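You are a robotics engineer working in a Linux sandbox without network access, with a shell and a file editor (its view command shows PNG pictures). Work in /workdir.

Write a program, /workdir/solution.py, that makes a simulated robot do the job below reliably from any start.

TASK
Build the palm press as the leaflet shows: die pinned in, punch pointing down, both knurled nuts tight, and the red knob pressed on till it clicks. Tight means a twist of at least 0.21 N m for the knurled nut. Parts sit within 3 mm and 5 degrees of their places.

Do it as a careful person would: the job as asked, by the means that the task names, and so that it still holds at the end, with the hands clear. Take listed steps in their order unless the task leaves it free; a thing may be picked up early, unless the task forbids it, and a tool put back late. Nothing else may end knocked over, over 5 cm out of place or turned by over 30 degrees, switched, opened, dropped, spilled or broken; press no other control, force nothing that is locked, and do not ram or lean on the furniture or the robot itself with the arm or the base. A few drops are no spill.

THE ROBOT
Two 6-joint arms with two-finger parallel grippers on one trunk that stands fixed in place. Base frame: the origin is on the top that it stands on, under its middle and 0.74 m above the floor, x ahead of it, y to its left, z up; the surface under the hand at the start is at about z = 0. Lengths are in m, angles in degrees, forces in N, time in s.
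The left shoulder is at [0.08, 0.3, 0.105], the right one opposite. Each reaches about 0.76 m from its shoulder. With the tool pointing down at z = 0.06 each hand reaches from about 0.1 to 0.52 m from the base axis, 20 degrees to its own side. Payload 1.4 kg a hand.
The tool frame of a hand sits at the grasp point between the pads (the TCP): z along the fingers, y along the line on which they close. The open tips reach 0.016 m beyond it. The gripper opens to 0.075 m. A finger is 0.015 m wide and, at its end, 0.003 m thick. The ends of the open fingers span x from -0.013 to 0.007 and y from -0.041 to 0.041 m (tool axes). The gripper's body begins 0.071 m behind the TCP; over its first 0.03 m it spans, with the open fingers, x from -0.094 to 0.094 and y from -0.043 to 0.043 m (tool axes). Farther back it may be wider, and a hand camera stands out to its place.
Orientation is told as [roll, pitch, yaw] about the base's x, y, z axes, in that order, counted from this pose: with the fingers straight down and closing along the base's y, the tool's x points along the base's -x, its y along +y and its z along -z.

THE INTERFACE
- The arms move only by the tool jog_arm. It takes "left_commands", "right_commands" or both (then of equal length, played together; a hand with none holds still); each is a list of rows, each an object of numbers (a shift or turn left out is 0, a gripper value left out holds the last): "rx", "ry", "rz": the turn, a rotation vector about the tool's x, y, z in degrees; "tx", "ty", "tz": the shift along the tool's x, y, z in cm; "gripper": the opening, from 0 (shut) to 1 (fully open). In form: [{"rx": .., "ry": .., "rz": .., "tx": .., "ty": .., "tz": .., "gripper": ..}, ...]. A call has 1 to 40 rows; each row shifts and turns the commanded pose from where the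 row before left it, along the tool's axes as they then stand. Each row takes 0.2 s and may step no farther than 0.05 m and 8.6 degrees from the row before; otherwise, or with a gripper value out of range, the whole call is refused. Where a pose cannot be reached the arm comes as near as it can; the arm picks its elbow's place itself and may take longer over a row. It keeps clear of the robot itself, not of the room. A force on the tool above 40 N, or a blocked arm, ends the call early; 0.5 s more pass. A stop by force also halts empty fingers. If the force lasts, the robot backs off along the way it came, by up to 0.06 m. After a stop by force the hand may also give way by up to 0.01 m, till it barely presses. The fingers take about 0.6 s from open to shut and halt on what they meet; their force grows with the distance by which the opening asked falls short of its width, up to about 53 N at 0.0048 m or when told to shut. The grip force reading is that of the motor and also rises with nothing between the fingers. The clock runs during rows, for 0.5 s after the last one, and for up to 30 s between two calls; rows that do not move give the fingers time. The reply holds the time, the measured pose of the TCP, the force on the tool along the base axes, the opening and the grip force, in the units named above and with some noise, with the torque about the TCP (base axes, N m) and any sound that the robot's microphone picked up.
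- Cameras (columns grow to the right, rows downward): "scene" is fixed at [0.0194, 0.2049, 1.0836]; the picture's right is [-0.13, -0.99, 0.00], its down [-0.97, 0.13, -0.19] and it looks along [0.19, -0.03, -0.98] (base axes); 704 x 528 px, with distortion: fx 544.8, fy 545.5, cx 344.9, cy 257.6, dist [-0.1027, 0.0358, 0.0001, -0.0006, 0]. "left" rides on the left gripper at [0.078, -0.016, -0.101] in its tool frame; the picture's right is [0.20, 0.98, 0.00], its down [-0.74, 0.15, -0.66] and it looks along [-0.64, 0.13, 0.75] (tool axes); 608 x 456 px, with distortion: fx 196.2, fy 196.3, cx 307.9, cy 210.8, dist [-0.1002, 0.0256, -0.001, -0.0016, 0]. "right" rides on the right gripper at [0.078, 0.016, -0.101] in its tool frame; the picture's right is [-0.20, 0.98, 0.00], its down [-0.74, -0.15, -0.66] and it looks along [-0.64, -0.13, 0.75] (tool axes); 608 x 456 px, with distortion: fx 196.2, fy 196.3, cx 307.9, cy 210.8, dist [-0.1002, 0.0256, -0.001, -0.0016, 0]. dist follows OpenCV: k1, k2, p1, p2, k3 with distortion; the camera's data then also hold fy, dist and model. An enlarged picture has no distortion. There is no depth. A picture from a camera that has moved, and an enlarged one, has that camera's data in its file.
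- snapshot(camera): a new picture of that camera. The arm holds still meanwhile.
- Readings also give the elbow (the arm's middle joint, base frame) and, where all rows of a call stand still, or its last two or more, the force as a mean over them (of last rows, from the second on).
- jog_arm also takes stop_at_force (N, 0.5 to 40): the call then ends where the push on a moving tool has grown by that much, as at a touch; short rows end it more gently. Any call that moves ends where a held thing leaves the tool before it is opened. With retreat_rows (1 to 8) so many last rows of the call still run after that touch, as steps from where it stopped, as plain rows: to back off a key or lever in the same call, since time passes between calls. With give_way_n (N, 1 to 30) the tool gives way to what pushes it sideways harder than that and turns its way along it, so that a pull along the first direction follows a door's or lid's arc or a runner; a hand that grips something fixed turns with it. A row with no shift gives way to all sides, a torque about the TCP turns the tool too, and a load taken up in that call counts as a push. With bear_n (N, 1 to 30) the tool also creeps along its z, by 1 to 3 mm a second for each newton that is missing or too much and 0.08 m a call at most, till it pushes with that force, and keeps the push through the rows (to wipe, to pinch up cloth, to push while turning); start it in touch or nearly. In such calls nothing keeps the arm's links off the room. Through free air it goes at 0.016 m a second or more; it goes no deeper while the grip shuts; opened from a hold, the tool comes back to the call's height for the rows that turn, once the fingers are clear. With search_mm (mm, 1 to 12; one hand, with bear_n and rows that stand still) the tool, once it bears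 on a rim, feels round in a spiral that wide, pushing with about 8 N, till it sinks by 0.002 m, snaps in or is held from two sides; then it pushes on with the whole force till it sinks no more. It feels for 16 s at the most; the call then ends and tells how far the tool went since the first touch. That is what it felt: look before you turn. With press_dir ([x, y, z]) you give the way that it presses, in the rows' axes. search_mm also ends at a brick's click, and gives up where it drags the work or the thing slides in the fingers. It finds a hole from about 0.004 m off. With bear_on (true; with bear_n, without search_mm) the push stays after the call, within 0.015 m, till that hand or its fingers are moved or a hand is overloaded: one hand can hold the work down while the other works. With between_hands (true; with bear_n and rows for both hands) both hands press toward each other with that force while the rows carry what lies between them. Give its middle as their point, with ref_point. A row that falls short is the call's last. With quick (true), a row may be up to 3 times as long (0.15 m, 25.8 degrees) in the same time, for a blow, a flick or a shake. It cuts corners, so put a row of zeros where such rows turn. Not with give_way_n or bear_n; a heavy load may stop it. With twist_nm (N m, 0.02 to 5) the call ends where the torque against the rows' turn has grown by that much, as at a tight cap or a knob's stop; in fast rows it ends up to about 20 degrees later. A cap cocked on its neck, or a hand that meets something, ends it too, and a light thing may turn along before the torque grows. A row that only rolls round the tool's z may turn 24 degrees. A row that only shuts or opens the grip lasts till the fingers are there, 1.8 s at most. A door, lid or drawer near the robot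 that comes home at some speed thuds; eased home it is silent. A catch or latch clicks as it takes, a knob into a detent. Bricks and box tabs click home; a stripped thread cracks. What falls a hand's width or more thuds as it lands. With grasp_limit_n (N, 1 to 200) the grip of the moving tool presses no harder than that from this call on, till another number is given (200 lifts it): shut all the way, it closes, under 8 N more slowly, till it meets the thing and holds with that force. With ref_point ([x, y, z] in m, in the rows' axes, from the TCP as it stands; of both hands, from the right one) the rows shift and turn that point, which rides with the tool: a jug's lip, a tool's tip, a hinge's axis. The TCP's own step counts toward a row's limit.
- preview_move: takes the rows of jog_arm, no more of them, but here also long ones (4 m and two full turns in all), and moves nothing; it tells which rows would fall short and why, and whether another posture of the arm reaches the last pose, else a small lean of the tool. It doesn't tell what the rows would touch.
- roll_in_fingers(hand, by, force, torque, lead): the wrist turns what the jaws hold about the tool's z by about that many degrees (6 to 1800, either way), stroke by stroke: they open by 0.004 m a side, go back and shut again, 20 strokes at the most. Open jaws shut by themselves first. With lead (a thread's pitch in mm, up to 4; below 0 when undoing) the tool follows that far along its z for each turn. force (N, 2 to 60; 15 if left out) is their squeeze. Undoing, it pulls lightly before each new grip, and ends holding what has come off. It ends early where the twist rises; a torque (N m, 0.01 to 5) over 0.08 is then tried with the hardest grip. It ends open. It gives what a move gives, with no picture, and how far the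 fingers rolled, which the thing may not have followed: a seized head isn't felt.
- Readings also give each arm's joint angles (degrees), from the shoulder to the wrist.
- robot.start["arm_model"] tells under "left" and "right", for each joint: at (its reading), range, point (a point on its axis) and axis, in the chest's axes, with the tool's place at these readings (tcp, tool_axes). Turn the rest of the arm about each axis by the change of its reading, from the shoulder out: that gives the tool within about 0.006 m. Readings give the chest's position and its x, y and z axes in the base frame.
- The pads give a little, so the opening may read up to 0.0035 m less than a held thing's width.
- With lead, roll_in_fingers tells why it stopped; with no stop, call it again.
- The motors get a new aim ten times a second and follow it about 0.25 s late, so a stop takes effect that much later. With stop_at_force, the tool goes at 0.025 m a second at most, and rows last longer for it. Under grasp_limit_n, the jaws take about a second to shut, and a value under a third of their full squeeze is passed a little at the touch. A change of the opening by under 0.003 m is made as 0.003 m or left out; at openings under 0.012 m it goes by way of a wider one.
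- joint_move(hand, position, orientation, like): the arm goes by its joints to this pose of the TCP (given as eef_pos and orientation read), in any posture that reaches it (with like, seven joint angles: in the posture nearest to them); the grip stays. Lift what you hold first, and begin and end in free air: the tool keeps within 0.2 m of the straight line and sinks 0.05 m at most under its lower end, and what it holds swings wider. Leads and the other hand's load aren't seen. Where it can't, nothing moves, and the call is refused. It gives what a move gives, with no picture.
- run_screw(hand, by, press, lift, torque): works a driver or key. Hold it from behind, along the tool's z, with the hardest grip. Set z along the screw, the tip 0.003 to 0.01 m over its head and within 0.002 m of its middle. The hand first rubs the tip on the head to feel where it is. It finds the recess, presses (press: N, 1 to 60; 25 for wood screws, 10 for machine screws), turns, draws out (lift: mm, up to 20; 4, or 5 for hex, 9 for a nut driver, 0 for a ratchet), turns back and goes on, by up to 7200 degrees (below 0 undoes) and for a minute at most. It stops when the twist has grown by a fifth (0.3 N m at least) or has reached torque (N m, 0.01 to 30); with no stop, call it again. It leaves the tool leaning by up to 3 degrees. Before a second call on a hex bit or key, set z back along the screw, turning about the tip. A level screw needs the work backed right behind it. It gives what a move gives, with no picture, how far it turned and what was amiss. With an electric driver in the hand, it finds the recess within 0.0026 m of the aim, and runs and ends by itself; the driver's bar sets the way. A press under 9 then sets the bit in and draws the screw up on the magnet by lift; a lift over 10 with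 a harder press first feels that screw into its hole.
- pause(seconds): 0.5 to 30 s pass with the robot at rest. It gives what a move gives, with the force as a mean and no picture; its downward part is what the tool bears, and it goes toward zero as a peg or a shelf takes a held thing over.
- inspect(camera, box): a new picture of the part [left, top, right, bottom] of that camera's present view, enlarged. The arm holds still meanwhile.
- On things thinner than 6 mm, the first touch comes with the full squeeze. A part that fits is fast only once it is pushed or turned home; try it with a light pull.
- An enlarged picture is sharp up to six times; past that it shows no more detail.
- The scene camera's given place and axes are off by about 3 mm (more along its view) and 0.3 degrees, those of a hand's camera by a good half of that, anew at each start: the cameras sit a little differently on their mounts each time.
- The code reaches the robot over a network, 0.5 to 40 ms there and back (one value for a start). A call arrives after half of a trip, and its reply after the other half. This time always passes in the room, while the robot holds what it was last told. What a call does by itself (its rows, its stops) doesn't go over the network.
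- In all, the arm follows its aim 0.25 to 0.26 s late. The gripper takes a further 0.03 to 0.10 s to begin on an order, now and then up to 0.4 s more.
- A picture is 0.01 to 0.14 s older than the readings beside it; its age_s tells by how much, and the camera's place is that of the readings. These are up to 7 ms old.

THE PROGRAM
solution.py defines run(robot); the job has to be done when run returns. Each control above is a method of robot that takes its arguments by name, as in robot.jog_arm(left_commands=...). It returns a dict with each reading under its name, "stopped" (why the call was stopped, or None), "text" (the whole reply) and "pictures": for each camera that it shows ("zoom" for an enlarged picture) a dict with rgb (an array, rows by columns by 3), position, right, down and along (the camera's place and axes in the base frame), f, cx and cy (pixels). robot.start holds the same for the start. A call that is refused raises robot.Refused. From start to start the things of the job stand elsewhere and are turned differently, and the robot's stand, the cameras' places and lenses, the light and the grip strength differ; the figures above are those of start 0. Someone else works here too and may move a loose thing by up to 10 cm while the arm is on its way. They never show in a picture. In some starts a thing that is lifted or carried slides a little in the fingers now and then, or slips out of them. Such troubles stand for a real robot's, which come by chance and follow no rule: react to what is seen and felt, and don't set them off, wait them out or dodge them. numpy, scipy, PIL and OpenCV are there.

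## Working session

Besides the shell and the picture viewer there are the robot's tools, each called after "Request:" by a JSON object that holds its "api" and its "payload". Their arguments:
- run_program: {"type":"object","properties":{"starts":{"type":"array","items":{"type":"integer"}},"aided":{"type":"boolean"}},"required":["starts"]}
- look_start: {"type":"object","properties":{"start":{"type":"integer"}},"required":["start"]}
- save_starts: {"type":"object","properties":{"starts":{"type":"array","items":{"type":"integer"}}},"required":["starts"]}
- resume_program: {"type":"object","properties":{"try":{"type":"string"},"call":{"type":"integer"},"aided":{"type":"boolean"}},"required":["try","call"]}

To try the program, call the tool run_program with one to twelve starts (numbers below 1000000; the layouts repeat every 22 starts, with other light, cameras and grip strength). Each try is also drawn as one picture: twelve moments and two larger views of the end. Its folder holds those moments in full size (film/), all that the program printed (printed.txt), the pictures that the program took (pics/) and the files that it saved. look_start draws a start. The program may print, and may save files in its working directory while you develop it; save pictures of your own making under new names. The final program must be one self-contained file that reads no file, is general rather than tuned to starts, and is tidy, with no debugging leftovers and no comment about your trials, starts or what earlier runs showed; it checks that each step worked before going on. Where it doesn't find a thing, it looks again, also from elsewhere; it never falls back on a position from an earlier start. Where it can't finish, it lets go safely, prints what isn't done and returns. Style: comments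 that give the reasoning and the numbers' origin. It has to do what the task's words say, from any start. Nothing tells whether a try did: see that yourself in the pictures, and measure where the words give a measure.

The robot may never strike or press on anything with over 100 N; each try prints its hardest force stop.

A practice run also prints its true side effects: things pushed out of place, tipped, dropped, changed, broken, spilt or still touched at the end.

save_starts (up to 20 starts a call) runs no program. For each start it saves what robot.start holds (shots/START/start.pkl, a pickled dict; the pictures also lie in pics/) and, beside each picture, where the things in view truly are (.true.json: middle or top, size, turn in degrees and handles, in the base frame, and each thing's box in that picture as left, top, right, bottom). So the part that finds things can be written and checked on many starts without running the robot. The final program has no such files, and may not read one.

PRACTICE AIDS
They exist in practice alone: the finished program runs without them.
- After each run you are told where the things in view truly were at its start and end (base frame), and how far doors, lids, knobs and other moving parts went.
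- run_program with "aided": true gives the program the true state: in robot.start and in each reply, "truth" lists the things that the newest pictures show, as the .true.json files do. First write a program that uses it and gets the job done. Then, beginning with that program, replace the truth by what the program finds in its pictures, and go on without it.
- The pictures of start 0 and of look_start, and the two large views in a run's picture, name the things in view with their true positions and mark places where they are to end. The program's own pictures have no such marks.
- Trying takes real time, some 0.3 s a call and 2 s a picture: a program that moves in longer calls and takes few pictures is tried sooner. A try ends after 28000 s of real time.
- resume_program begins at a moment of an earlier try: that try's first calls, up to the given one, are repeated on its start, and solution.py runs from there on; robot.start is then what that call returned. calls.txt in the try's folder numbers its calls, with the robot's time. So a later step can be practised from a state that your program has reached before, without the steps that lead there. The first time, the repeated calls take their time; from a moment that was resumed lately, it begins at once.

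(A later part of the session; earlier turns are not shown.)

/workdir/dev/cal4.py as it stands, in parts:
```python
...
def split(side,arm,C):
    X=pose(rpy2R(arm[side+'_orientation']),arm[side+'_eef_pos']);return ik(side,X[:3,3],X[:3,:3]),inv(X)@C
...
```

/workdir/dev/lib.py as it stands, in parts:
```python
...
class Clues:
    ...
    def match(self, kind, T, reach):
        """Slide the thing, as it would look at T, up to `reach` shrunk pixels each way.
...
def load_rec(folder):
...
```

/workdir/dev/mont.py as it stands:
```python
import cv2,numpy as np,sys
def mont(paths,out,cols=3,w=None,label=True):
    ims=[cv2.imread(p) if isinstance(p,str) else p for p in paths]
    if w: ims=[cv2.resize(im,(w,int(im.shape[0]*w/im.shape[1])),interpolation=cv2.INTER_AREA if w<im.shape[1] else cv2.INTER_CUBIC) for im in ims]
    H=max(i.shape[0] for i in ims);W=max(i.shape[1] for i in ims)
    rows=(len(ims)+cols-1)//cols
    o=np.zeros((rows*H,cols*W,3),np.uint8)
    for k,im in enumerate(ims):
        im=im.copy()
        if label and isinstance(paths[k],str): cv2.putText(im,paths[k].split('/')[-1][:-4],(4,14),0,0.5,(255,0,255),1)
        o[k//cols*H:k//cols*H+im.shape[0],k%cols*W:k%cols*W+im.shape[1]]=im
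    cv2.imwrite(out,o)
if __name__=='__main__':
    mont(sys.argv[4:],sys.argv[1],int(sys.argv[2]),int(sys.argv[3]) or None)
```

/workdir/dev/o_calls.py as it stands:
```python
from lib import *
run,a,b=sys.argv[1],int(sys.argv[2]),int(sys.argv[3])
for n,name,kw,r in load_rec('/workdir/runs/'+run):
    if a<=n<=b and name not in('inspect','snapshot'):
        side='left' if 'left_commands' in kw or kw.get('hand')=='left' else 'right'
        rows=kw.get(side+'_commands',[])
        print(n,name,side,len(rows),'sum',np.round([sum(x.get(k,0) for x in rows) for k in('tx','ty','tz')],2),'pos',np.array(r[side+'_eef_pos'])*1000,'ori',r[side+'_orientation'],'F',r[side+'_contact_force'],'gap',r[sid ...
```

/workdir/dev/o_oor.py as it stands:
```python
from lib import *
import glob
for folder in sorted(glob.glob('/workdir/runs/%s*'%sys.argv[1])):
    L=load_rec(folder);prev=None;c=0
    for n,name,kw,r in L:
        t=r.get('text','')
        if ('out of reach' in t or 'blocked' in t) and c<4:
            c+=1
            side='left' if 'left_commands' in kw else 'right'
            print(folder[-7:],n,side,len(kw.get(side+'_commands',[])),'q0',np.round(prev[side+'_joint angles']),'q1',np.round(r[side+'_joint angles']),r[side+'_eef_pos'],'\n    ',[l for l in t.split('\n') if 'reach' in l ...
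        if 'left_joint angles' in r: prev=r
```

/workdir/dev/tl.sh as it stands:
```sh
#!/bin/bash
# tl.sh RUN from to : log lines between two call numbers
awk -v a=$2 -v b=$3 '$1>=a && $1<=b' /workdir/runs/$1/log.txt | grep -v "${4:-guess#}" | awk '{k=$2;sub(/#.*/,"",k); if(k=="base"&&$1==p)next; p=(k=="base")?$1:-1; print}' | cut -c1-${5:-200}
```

```bash
cd /workdir/dev; python3 o_calls.py 035_start118 884 899 | cut -c1-220; cat > o_txt.py <<'E'
from lib import *
r=load_rec('/workdir/runs/'+sys.argv[1])
for e in r:
    if e[0] in map(int,sys.argv[2:]): print(e[0],e[1],[l for l in e[3]['text'].split("truth")[0].split('\n') if not re.match(r"(left|right)_|chest|t:",l)])
E
python3 o_txt.py 035_start118 892 893 894 895 896 897 898; python3 o_oor.py 035 | cut -c1-260 | head -40; python3 o_calls.py 035_start118 836 850 | cut -c1-220;python3 o_txt.py 035_start118 842; ./tl.sh 035_start118 820 843 "guess#" 170
```

```text
884 jog_arm right 19 sum [13.84 -9.53 19.41] pos [ 166.1 -374.6   72.9] ori [1.5, -29.5, -120.8] F [1.6, -1.0, 1.4] gap 0.0563 q [-15.8 -30.3 138.7  78.4 118.8 106.4] 
886 jog_arm right 5 sum [ 1.51 -0.38  2.07] pos [ 164.8 -371.1   46.6] ori [1.6, -30.3, -121.8] F [-1.1, -1.1, 1.8] gap 0.0563 q [-13.3 -28.8 144.2  73.4 119.2 110.3] 
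888 jog_arm right 5 sum [ 0.9  -0.2   1.44] pos [ 163.3 -369.4   31.3] ori [1.7, -30.9, -121.8] F [-0.8, -0.1, 1.0] gap 0.0563 q [-12.  -27.9 147.5  70.  119.5 111.8] 
889 jog_arm right 3 sum [ 0.19 -0.22  0.31] pos [ 161.4 -370.8   26.8] ori [1.2, -30.7, -121.0] F [1.2, 1.1, 1.1] gap 0.0563 q [-13.2 -27.9 148.5  68.4 119.5 109.9] 
890 jog_arm right 3 sum [-0.03  0.16 -0.43] pos [ 162.4 -369.5   26. ] ori [1.1, -30.6, -121.6] F [1.1, 0.0, -1.4] gap 0.0563 q [-12.6 -27.3 148.4  68.6 119.2 111.3] 
891 jog_arm right 3 sum [-0.37  0.11 -0.19] pos [ 162.9 -370.1   28.8] ori [1.6, -30.5, -121.5] F [0.4, 1.9, -1.9] gap 0.0563 q [-12.8 -28.  148.1  69.  119.3 110.6] 
892 jog_arm right 3 sum [ 0.11 -0.49  0.44] pos [ 162.8 -370.2   29.2] ori [1.8, -30.6, -121.8] F [4.3, 2.7, 0.5] gap 0.0563 q [-12.7 -28.3 148.1  69.1 119.4 110.9] 
893 joint_move right 0 sum [0 0 0] pos [ 163.1 -370.1   29.1] ori [1.9, -30.5, -121.8] F [-0.3, 0.4, -0.2] gap 0.0563 q [-12.6 -28.3 148.1  69.  119.4 110.9] 
894 joint_move right 0 sum [0 0 0] pos [ 163.1 -370.1   29.2] ori [1.9, -30.6, -121.7] F [0.6, 0.5, -0.6] gap 0.0563 q [-12.6 -28.2 148.1  69.1 119.4 110.9] 
895 jog_arm right 2 sum [ 0.  0. -0.] pos [ 163.1 -370.1   29.2] ori [1.9, -30.6, -121.7] F [-0.2, 0.0, -0.2] gap 0.0563 q [-12.6 -28.2 148.1  69.1 119.4 110.9] 
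896 jog_arm right 11 sum [-3.87  0.1  -6.43] pos [ 160.6 -369.1   30. ] ori [1.2, -30.7, -121.3] F [0.1, -1.1, -2.8] gap 0.0563 q [-12.5 -28.4 148.   69.9 119.4 111. ] 
899 jog_arm right 2 sum [0. 0. 0.] pos [ 160.6 -369.3   30.1] ori [1.2, -30.7, -121.3] F [-0.3, -1.3, -2.5] gap 0.0563 q [-12.5 -28.4 148.   69.9 119.4 111. ] 
892 jog_arm ["right hand out of reach, approached as far as the arm can: row 1 (row 1: the arm would meet the robot's body; short by 0.004 m and 1.0 degrees)", "right joints allow a turn about the tool's z of: [0.0, -80.0]"]
893 joint_move []
894 joint_move []
895 jog_arm ["right joints allow a turn about the tool's z of: [0.0, -80.0]"]
896 jog_arm ["right hand out of reach, approached as far as the arm can: row 1 (row 1: the arm would meet the robot's body; short by 0.007 m and 0.0 degrees)", "right joints allow a turn about the tool's z of: [0.0, -80.0]"]
tart114 717 right 25 q0 [52.  8.  0. 68. 84. 90. 95.] q1 [-18. -26.   0. 139.  72.  84.  26.] [0.1617, -0.2944, 0.0702] 
     right hand out of reach, approached as far as the arm can: row 23 (row 23: the arm would meet the robot's body; short by 0.004 m and 0.0 degrees)
tart118 892 right 3 q0 [-13. -28.   0. 148.  69. 119. 111.] q1 [-13. -28.   0. 148.  69. 119. 111.] [0.1628, -0.3702, 0.0292] 
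     right hand out of reach, approached as far as the arm can: row 1 (row 1: the arm would meet the robot's body; short by 0.004 m and 1.0 degrees)
tart118 896 right 11 q0 [-13. -28.   0. 148.  69. 119. 111.] q1 [-12. -28.   0. 148.  70. 119. 111.] [0.1606, -0.3691, 0.03] 
     right hand out of reach, approached as far as the arm can: row 1 (row 1: the arm would meet the robot's body; short by 0.007 m and 0.0 degrees)
tart118 900 right 10 q0 [-12. -28.   0. 148.  70. 119. 111.] q1 [-13. -29.   0. 148.  70. 119. 111.] [0.1605, -0.3694, 0.0319] 
     right hand out of reach, approached as far as the arm can: row 1 (row 1: the arm would meet the robot's body; short by 0.01 m and 0.0 degrees)
tart118 904 right 10 q0 [-13. -29.   0. 148.  70. 119. 111.] q1 [-13. -29.   0. 148.  70. 119. 111.] [0.1607, -0.3694, 0.0319] 
     right hand out of reach, approached as far as the arm can: row 1 (row 1: the arm would meet the robot's body; short by 0.012 m and 0.0 degrees)
tart123 1031 left 40 q0 [-25. -13.   0.  75.  83.  88.  -0.] q1 [ 95.  34.   0.  57.  71.  67. -68.] [-0.0102, -0.1695, 0.1498] 
     left hand out of reach, approached as far as the arm can: row 36 (row 36: the arm would meet the other arm; short by 0.023 m and 2.0 degrees)
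tart124 191 left 5 q0 [ 73.  56.   0.  42.  68.  45. -72.] q1 [ 73.  56.   0.  43.  68.  45. -72.] [0.1306, -0.232, 0.056] 
     left hand out of reach, approached as far as the arm can: row 2 (row 2: the arm would meet the robot's body; short by 0.004 m and 0.0 degrees)
tart124 234 left 5 q0 [ 73.  56.   0.  42.  68.  45. -72.] q1 [ 73.  56.   0.  42.  68.  45. -72.] [0.1281, -0.2313, 0.0611] 
     left hand out of reach, approached as far as the arm can: row 2 (row 2: the arm would meet the robot's body; short by 0.005 m and 0.0 degrees)
836 jog_arm left 3 sum [ 0.26 -0.1   0.38] pos [303.8  37.7 202.5] ori [4.8, -36.4, -50.5] F [-0.4, 0.6, -0.7] gap 0.009 q [49.1 -3.5 95.1 51.9 94.  -1.1] 
837 jog_arm left 3 sum [-0.04  0.3  -0.2 ] pos [305.   39.1 202.6] ori [4.9, -36.4, -50.0] F [0.7, -1.1, 0.8] gap 0.009 q [48.9 -3.5 95.2 51.8 94.3 -0.9] 
838 jog_arm left 3 sum [-0.02 -0.21 -0.08] pos [304.7  38.2 202.5] ori [4.9, -36.5, -50.5] F [2.3, -2.1, 2.6] gap 0.009 q [48.9 -3.5 95.2 51.7 94.  -1.2] 
839 jog_arm left 4 sum [ 0.3  -0.1   0.27] pos [305.2  37.  200.8] ori [4.9, -37.1, -50.5] F [2.5, -3.7, 4.3] gap 0.009 q [49.  -3.9 96.2 50.5 94.  -1.2] 
840 jog_arm left 4 sum [ 0.4  -0.03  0.19] pos [304.3  37.1 200.6] ori [4.9, -37.8, -50.6] F [2.6, -2.1, 4.5] gap 0.009 q [49.1 -4.6 97.3 49.5 94.  -1.2] 
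841 joint_move left 0 sum [0 0 0] pos [304.5  37.2 200.7] ori [4.9, -37.8, -50.6] F [-0.1, 0.1, -0.6] gap 0.009 q [49.  -4.6 97.2 49.5 94.  -1.2] 
842 jog_arm left 3 sum [0 0 0] pos [320.9  43.7 152.4] ori [8.1, -44.3, -50.5] F [-0.8, 1.2, -0.6] gap 0.009 q [ 47.5  -9.4 115.8  29.   96.   -2.2] stopped in row 3 (left hand): it sank and bears again, or is held from 
843 joint_move left 0 sum [0 0 0] pos [321.1  43.9 152.4] ori [8.1, -44.3, -50.4] F [-0.5, -0.4, -0.8] gap 0.009 q [ 47.5  -9.4 115.8  29.   96.   -2.2] 
846 jog_arm left 9 sum [-1.17 -1.86 -2.13] pos [317.2  37.8 176. ] ori [8.0, -39.1, -51.3] F [-0.3, 2.5, -5.2] gap 0.009 q [ 48.7  -4.8 103.9  41.6  96.3  -2.1] 
847 jog_arm left 3 sum [ 0.89 -0.46  0.26] pos [316.9  37.7 175.9] ori [7.8, -39.0, -51.1] F [3.5, 3.8, -3.3] gap 0.009 q [ 48.7  -4.8 103.8  41.7  96.3  -1.9] 
848 jog_arm left 3 sum [ 0.12 -0.29 -0.11] pos [316.6  37.3 175.9] ori [8.0, -39.1, -50.6] F [6.2, 0.2, 0.8] gap 0.009 q [ 48.9  -4.8 103.9  41.6  96.9  -1.3] 
849 joint_move left 0 sum [0 0 0] pos [318.3  38.1 176.5] ori [8.5, -39.3, -50.6] F [0.8, -0.8, 0.2] gap 0.009 q [ 48.9  -4.8 103.9  41.5  97.4  -1.3] 
850 jog_arm left 7 sum [-2.82  0.42 -3.4 ] pos [315.3  39.4 217.8] ori [8.1, -38.9, -50.6] F [-2.3, 1.6, -3.8] gap 0.009 q [48.9 -3.7 93.1 51.4 97.  -1.4] 
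842 jog_arm ["left joints allow a turn about the tool's z of: [120.0, -120.0]", 'the left tool went since the first touch: [0.0125, 0.0121, -0.0473]', 'stopped in row 3 (left hand): it sank and bears again, or is held from two sides; the commanded pose is now the measured one']
820 shut  gap=9.0mm force=22.90 aim=[-0.24 -0.34  0.36  0.07  0.05 -0.07] pulled=[-0.39 -0.26 -0.57  0.28  0.13  0.6 ]
821 held#229 push rod ag=0.57 moved=[-0.3   0.3   0.07  0.11  0.01 -0.  ] grip=[11.31 -0.17 19.16]
822 seating  merit=880.59 release=0.00
824 held#230 push rod ag=0.84 moved=[ 0.53 -0.61  0.1  -0.61 -0.29  0.  ] grip=[10.98 -0.06 19.29]
825 base#231 press base ag=0.82 moved=[-0.59 -0.08  0.    0.04  0.05 -0.22]
827 lower  aim=46.0mm off=[ 0.37 -0.61 -0.69  0.17  0.16  0.03] force=[1.4, -2.3, 1.4] push=0.5mm
828 held#232 push rod ag=0.86 moved=[-0.12 -0.04  0.05 -0.2  -0.08 -0.  ] grip=[11.11 -0.11 19.12]
829 base#233 press base ag=0.81 moved=[-0.1  -0.07 -0.06 -0.02  0.03 -0.  ]
838 start  off=[ 0.84 -0.3  -0.74  0.13  0.04 -0.05]
839 lower  aim=39.7mm off=[ 1.69 -1.85  2.41 -0.33 -0.34 -0.06] force=[2.5, -3.7, 4.3] push=2.9mm
840 lower  aim=38.2mm off=[ 1.24 -2.32  3.95 -0.87 -0.78 -0.17] force=[2.6, -2.1, 4.5] push=6.7mm
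843 felt  off=[25.42  1.22 -4.37 -4.38 -6.81  2.12] text=None
```

```bash
cd /workdir/runs; python3 - <<'E'
import glob,re,collections
res=collections.defaultdict(list);tries=collections.Counter();parts=collections.Counter()
for f in sorted(glob.glob('03[035]_start*/log.txt')):
    kind=None;L=open(f).read().split('\n')
    for i,l in enumerate(L):
        m=re.search(r'=====plan (.*?) merit',l)
        if m: kind=m.group(1)
        if ' start  off' in l: tries[kind]+=1
        if ' down  by' in l: parts[kind]+=1
        if ' felt ' in l:
            o=[float(x) for x in re.search(r'\[(.*?)\]',l).group(1).split()]
            prev=[x for x in L[max(0,i-2):i] if 'lower' in x][-1]
            a=float(re.search(r'aim=([-\d.]+)',prev).group(1));p=[float(x) for x in re.search(r'\[(.*?)\]',prev).group(1).split()]
            res[kind].append('%.0f>%.0f/%.0f'%(a+p[2],o[2],(o[0]**2+o[1]**2)**.5))
for k in parts: print(k,'parts',parts[k],'lineups',tries[k],'felt',len(res[k]),' '.join(res[k]))
E
```

```text
die parts 35 lineups 41 felt 14 3>0/0 8>2/1 5>2/1 8>2/1 6>3/2 7>-1/1 6>5/4 5>0/3 7>0/0 8>1/1 5>1/2 7>1/1 7>-0/2 5>4/3
die pin parts 34 lineups 73 felt 14 18>19/15 18>-1/4 9>-0/5 17>15/21 17>15/23 10>2/5 18>18/14 20>-0/6 14>-1/2 13>-0/3 19>2/1 20>18/15 16>0/2 9>1/1
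collar parts 66 lineups 72 felt 20 104>104/3 103>99/0 103>46/1 103>28/1 126>49/1 101>33/4 104>93/1 104>93/2 104>104/3 104>86/1 103>34/1 104>34/3 104>104/4 101>30/3 100>31/4 104>29/2 102>28/2 101>35/3 103>21/1 101>36/3
spring parts 63 lineups 80 felt 22 83>83/2 83>84/1 83>83/1 83>83/1 82>83/2 83>83/1 83>83/1 82>44/3 82>9/4 82>9/1 84>85/1 84>85/1 84>84/2 84>84/3 106>29/2 84>84/1 84>84/1 84>84/1 84>84/1 83>83/1 82>82/1 80>80/3
ram plate parts 31 lineups 63 felt 3 46>44/3 45>-1/1 60>5/4
spacer parts 62 lineups 63 felt 22 29>0/1 28>-0/1 29>-0/1 29>1/1 29>0/1 28>-0/1 25>-1/5 30>30/2 30>7/0 48>30/1 29>31/2 30>31/3 28>-0/1 29>-0/1 29>-0/1 49>31/1 30>32/2 30>31/2 31>31/3 30>30/2 29>1/0 31>32/2
crosshead parts 30 lineups 41 felt 12 20>20/5 21>20/4 18>-1/1 21>20/3 21>20/3 20>20/3 20>19/4 19>18/4 20>18/5 20>10/8 20>18/5 20>20/3
push rod parts 28 lineups 67 felt 15 43>43/8 42>42/18 43>43/8 41>-0/6 7>1/5 42>43/12 42>43/12 42>43/9 42>43/11 42>-4/25 41>-3/23 41>0/1 43>43/9 42>42/18 10>0/7
knob parts 27 lineups 27 felt 0 
```

```bash
cd /workdir/dev; grep -n "TROUBLE\|=====\|state\|on stud\|after#" /workdir/runs/035_start111/log.txt | awk -F: '{print $2}' | awk '$1>700' | cut -c1-190 | head -60
```

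```text
815 =====plan knurled nut merit=702.65 at=[ 375.73 -196.78    8.78] lean=0 how=('right', 0, 20, 15, 20, 89, 0) release=0.00
851 on stud  by=7.7mm
1011 after#467 knurled nut ag=0.64 off=[ 0.82 -0.11  0.62 -0.21  0.26  0.  ] shown=0.94
1011 state  x=(11,)
1011 =====plan knurled nut merit=0.00 at=[627.63 252.07  14.49] lean=90 how=None release=0.00
1011 TROUBLE  why=no grip brings the knurled nut to its place
1276 =====plan knurled nut merit=11.58 at=[579.35 122.74  11.78] lean=49 how=('left', 0, 30, -24, 79, -16, 0) release=0.00
1276 =====relay knurled nut merit=659.32 at=[579.35 122.74  11.78] lean=49 how=('left', 0, 30, -24, 35, -144, 44) release=0.00
1279 TROUBLE  why=the knurled nut is not where it was seen
1334 =====plan knurled nut merit=0.00 at=[633.25 -55.71  14.53] lean=90 how=None release=0.00
1334 TROUBLE  why=no grip brings the knurled nut to its place
1347 =====plan knurled nut merit=760.51 at=[ 405.91 -340.03    8.78] lean=0 how=('right', 0, 20, 0, 20, 89, 0) release=0.00
1383 on stud  by=0.3mm
1467 TROUBLE  why=the nut turns without getting tight
1484 on stud  by=1.4mm
1488 TROUBLE  why=the nut is no longer on its stud
1604 =====plan knurled nut merit=0.00 at=[ 562.22 -202.31   14.5 ] lean=90 how=None release=0.00
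1604 =====relay knurled nut merit=77.96 at=[ 562.22 -202.31   14.5 ] lean=90 how=('right', 0, -30, -90, -30, -60, 90) release=0.00
1606 TROUBLE  why=the knurled nut is not where it was seen
```

```bash
cd /workdir/dev; ./tl.sh 035_start111 690 816 "guess#\|lower" 170 | head -40; ./tl.sh 035_start111 1347 1495 "guess#" 170 | head -90
```

```text
701 lookout  side=right q=[38.  8. 67. 84. 90. 47.] gain=47 of=47 lack=['knurled nut']
724 lookout  side=left q=[41.  7. 70. 84. 90. 46.] gain=113 of=129 lack=['knurled nut']
751 lookout  side=left q=[19.  9. 68. 84. 90. 57.] gain=72 of=72 lack=['knurled nut']
772 lookout  side=left q=[  8.   9.  67.  84.  90. -56.] gain=48 of=80 lack=['knurled nut']
798 lookout  side=left q=[50. 11. 72. 84. 90. 96.] gain=48 of=56 lack=['knurled nut']
815 lookout  side=left q=[17.  8. 72. 84. 90. -3.] gain=24 of=32 lack=[]
815 =====plan knurled nut merit=702.65 at=[ 375.73 -196.78    8.78] lean=0 how=('right', 0, 20, 15, 20, 89, 0) release=0.00
1347 lookout  side=right q=[ 11.   9.  67.  84.  90. -96.] gain=13 of=13 lack=[]
1347 =====plan knurled nut merit=760.51 at=[ 405.91 -340.03    8.78] lean=0 how=('right', 0, 20, 0, 20, 89, 0) release=0.00
1349 lying#937 knurled nut merit=0.49 ag=0.48 moved=[-1.4   0.93 -3.19 -0.06 -0.17  0.01] at=[ 404.49 -339.1     5.59]
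1351 lying#938 knurled nut merit=0.48 ag=0.40 moved=[-0.13  1.32 -0.45 -0.01 -0.06  0.01] at=[ 404.35 -337.78    5.15]
1362 shut  gap=27.3mm force=59.20 aim=[-0.33 -0.87  1.13 -0.16  0.02 -0.11] pulled=[ 1.1  -0.71 -0.05 -0.2  -0.29  0.03]
1363 held#939 knurled nut ag=0.43 moved=[ 0.54 -0.07 -1.35  0.09 -0.24  0.  ] grip=[ 2.19 -0.08 14.49]
1364 seating  merit=906.17 release=0.00
1366 held#940 knurled nut ag=0.42 moved=[ 0.42  0.5  -0.4   0.12 -0.15 -0.  ] grip=[ 1.76 -0.17 15.07]
1368 base#941 press base ag=0.81 moved=[ 0.72 -0.6  -0.31  0.1  -0.08 -0.19]
1370 held#943 knurled nut ag=0.43 moved=[-0.05  0.25 -0.27 -0.09  0.26  0.  ] grip=[ 1.64 -0.03 15.4 ]
1372 base#944 press base ag=0.82 moved=[ 0.23 -0.24 -0.06  0.    0.03  0.03]
1380 start  off=[-0.1  -0.12  0.34 -0.02  0.13  0.06]
1381 lower  aim=7.8mm off=[-0.98  0.14 -2.41 -0.12  0.17 -0.14] force=[3.0, 0.9, 1.3] push=-2.2mm
1382 lower  aim=2.4mm off=[ 0.38 -0.47 -0.09 -0.08  0.04 -0.17] force=[2.3, 2.2, 1.4] push=-1.6mm
1383 lower  aim=0 off=[-0.03  0.72  0.29  0.   -0.01  0.03] force=[1.2, -0.5, -1.0] push=-1.3mm
1383 on stud  by=0.3mm
1384 stroke  total=96.06 tq=0.06 why=None off=[ -0.4    0.74   1.37  -0.09   0.38 -96.06]
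1388 stroke  total=258.34 tq=0.07 why=None off=[  0.4   -0.75   3.13  -0.14   0.02 -96.28]
1392 stroke  total=420.60 tq=0.06 why=None off=[  0.43  -0.7    2.46   0.18  -0.05 -96.27]
1396 stroke  total=582.61 tq=0.05 why=None off=[ -0.13   0.03   2.66   0.05   0.17 -96.01]
1400 stroke  total=744.70 tq=0.08 why=None off=[ -0.95   0.11   3.63   0.14   0.29 -96.08]
1404 stroke  total=906.98 tq=0.1 why=None off=[  0.59  -1.12   3.7    0.12  -0.41 -96.29]
1408 stroke  total=1069.17 tq=0.11 why=None off=[  2.86  -1.97   4.41   0.43  -1.16 -96.18]
1412 stroke  total=1231.06 tq=0.06 why=None off=[ -0.76  -0.     3.47   0.1   -0.29 -95.89]
1416 stroke  total=1393.09 tq=0.09 why=None off=[  2.18  -1.83   4.41   0.3   -0.94 -96.02]
1420 stroke  total=1555.02 tq=0.05 why=None off=[  3.8   -2.55   4.39   0.55  -1.24 -95.93]
1424 stroke  total=1716.89 tq=0.07 why=None off=[  1.92  -1.56   3.49  -0.12  -0.99 -95.87]
1428 stroke  total=1878.82 tq=0.05 why=None off=[  2.2   -1.99   3.89   0.01  -1.21 -95.92]
1432 stroke  total=2040.89 tq=0.06 why=None off=[  3.66  -2.66   4.13   0.47  -1.49 -96.06]
1436 stroke  total=2202.35 tq=0.07 why=None off=[  1.35  -0.57   3.69   0.19  -0.94 -95.46]
1440 stroke  total=2364.30 tq=0.08 why=None off=[  2.35  -1.84   3.64   0.22  -1.18 -95.95]
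1444 stroke  total=2526.19 tq=0.07 why=None off=[  2.29  -1.89   4.14  -0.18  -1.35 -95.89]
1448 stroke  total=2687.72 tq=0.06 why=None off=[  0.56  -0.42   3.46   0.28  -0.82 -95.53]
1452 stroke  total=2849.50 tq=0.05 why=None off=[  2.95  -1.66   4.37   0.16  -1.53 -95.77]
1456 stroke  total=3011.14 tq=0.07 why=None off=[  3.64  -2.5    4.15   0.26  -1.49 -95.63]
1460 stroke  total=3172.89 tq=0.07 why=None off=[  2.36  -1.73   3.53   0.22  -1.17 -95.75]
1464 stroke  total=3334.86 tq=0.06 why=None off=[  2.54  -1.77   4.28   0.16  -1.54 -95.97]
1467 TROUBLE  why=the nut turns without getting tight
1470 seating  merit=906.13 release=0.00
1472 held#946 knurled nut ag=0.38 moved=[-2.36 -4.23 -9.65  0.06 -0.52  0.  ] grip=[ 9.52 -0.09 22.81]
1473 base#947 press base ag=0.94 moved=[ 0.75 -0.32  0.19  0.04 -0.01  0.01]
1475 held#948 knurled nut ag=0.37 moved=[ 0.06 -0.03 -0.03 -0.3  -0.25  0.  ] grip=[ 9.51 -0.11 22.85]
1476 base#949 press base ag=0.93 moved=[ 0.2   0.08 -0.02  0.03 -0.05 -0.06]
1480 start  off=[ 0.19 -0.03  0.25  0.15 -0.17  0.  ]
1481 lower  aim=7.7mm off=[ 0.52  0.64 -0.29  0.06 -0.12  0.  ] force=[-0.2, 0.0, 0.4] push=3.9mm
1482 lower  aim=4.5mm off=[ 0.72  0.53  2.1   0.06 -0.12  0.  ] force=[2.3, 1.9, 1.4] push=0.7mm
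1483 lower  aim=3.6mm off=[-0.5  -0.05 -1.99  0.03  0.02  0.04] force=[3.4, 2.8, 1.5] push=-1.3mm
1484 lower  aim=0 off=[ 0.03  0.2   1.35  0.11 -0.04  0.04] force=[2.3, 2.3, 1.6] push=-0.0mm
1484 on stud  by=1.4mm
1485 stroke  total=95.73 tq=0.07 why=None off=[ -0.22   0.27   2.24   0.02   0.16 -95.73]
1488 TROUBLE  why=the nut is no longer on its stud
```

```bash
cd /workdir/dev; R=/workdir/runs/035_start111/n; python3 mont.py /workdir/view/a.png 3 500 $R/93[7-9]_*.jpg $R/940_* $R/943_* $R/946_*; ./tl.sh 035_start111 660 702 "guess#\|lower" 170 | head -30; ./tl.sh 035_start111 1490 1810 "guess#\|lower" 170 | head -40
```

```text
660 base#252 press base ag=0.38 moved=[ 0.62  0.07  1.28 -0.02 -0.06  0.06]
661 after#255 crosshead ag=0.73 off=[-0.43 -0.37  0.14 -0.61 -1.2  -0.14] shown=0.95
661 state  x=(10,)
661 =====plan knurled nut merit=623.40 at=[ 295.55 -441.63    9.24] lean=0 how=('right', 0, 20, -30, 20, 89, 0) release=0.00
663 lying#256 knurled nut merit=0.68 ag=0.62 moved=[-1.02 -0.74  1.88 -0.33 -0.05 -0.  ] at=[ 294.52 -442.32   11.12]
665 lying#257 knurled nut merit=0.67 ag=0.63 moved=[-0.3   0.11  0.13 -0.23 -0.02  0.01] at=[ 294.22 -442.18   11.25]
675 shut  gap=28.3mm force=59.50 aim=[-0.18  0.26 -0.18 -0.05  0.06 -0.04] pulled=[ 0.41 -0.39  0.38  0.03 -0.14  0.03]
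676 held#258 knurled nut ag=0.73 moved=[ 0.26 -0.18  0.19 -0.27 -0.12  0.  ] grip=[ 1.03 -0.   12.34]
677 seating  merit=718.85 release=0.00
678 TROUBLE  why=the right arm stopped: stopped in row 9 (right hand): the held thing left the tool; the commanded pose is now the measured one
701 lookout  side=right q=[38.  8. 67. 84. 90. 47.] gain=47 of=47 lack=['knurled nut']
1502 lookout  side=right q=[ 16.   9.  68.  84.  90. -48.] gain=35 of=37 lack=['knurled nut']
1525 lookout  side=left q=[ 26.  11.  70.  84.  90. -55.] gain=54 of=54 lack=['knurled nut']
1550 lookout  side=right q=[19. 11. 70. 84. 90. 46.] gain=96 of=104 lack=['knurled nut']
1567 lookout  side=left q=[ 24.   9.  67.  84.  90. -95.] gain=64 of=72 lack=['knurled nut']
1589 lookout  side=left q=[44.  9. 70. 84. 90. 96.] gain=32 of=40 lack=['knurled nut']
1604 lookout  side=right q=[20. 11. 69. 84. 90.  2.] gain=32 of=56 lack=[]
1604 =====plan knurled nut merit=0.00 at=[ 562.22 -202.31   14.5 ] lean=90 how=None release=0.00
1604 =====relay knurled nut merit=77.96 at=[ 562.22 -202.31   14.5 ] lean=90 how=('right', 0, -30, -90, -30, -60, 90) release=0.00
1606 lying#1101 knurled nut merit=0.44 ag=183.1mm moved=[ 7.11 -5.07  0.05  0.02  0.01 -2.29] at=[ 569.69 -207.39   14.55]
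1606 TROUBLE  why=the knurled nut is not where it was seen
1628 lookout  side=right q=[ 18. -26. 105.  84.  90.  91.] gain=32 of=32 lack=['knurled nut']
1645 lookout  side=right q=[ 28.  11.  69.  84.  90. 107.] gain=25 of=25 lack=['knurled nut']
1663 lookout  side=right q=[17. 13. 70. 84. 90. 10.] gain=48 of=48 lack=['knurled nut']
1687 lookout  side=left q=[ 32.  10.  72.  84.  90. -96.] gain=64 of=64 lack=['knurled nut']
1704 lookout  side=right q=[24. 11. 71. 84. 90. 44.] gain=40 of=40 lack=['knurled nut']
1719 lookout  side=right q=[ 47.  12.  69.  84.  90. 106.] gain=24 of=32 lack=['knurled nut']
1740 lookout  side=left q=[57. 12. 69. 84. 90. 96.] gain=16 of=16 lack=['knurled nut']
1756 lookout  side=right q=[  40.   11.   69.   84.   90. -107.] gain=24 of=24 lack=['knurled nut']
1777 lookout  side=left q=[31. 11. 72. 84. 90. 52.] gain=16 of=16 lack=['knurled nut']
1796 lookout  side=left q=[ 39.  11.  71.  84.  90. 106.] gain=8 of=16 lack=['knurled nut']
```

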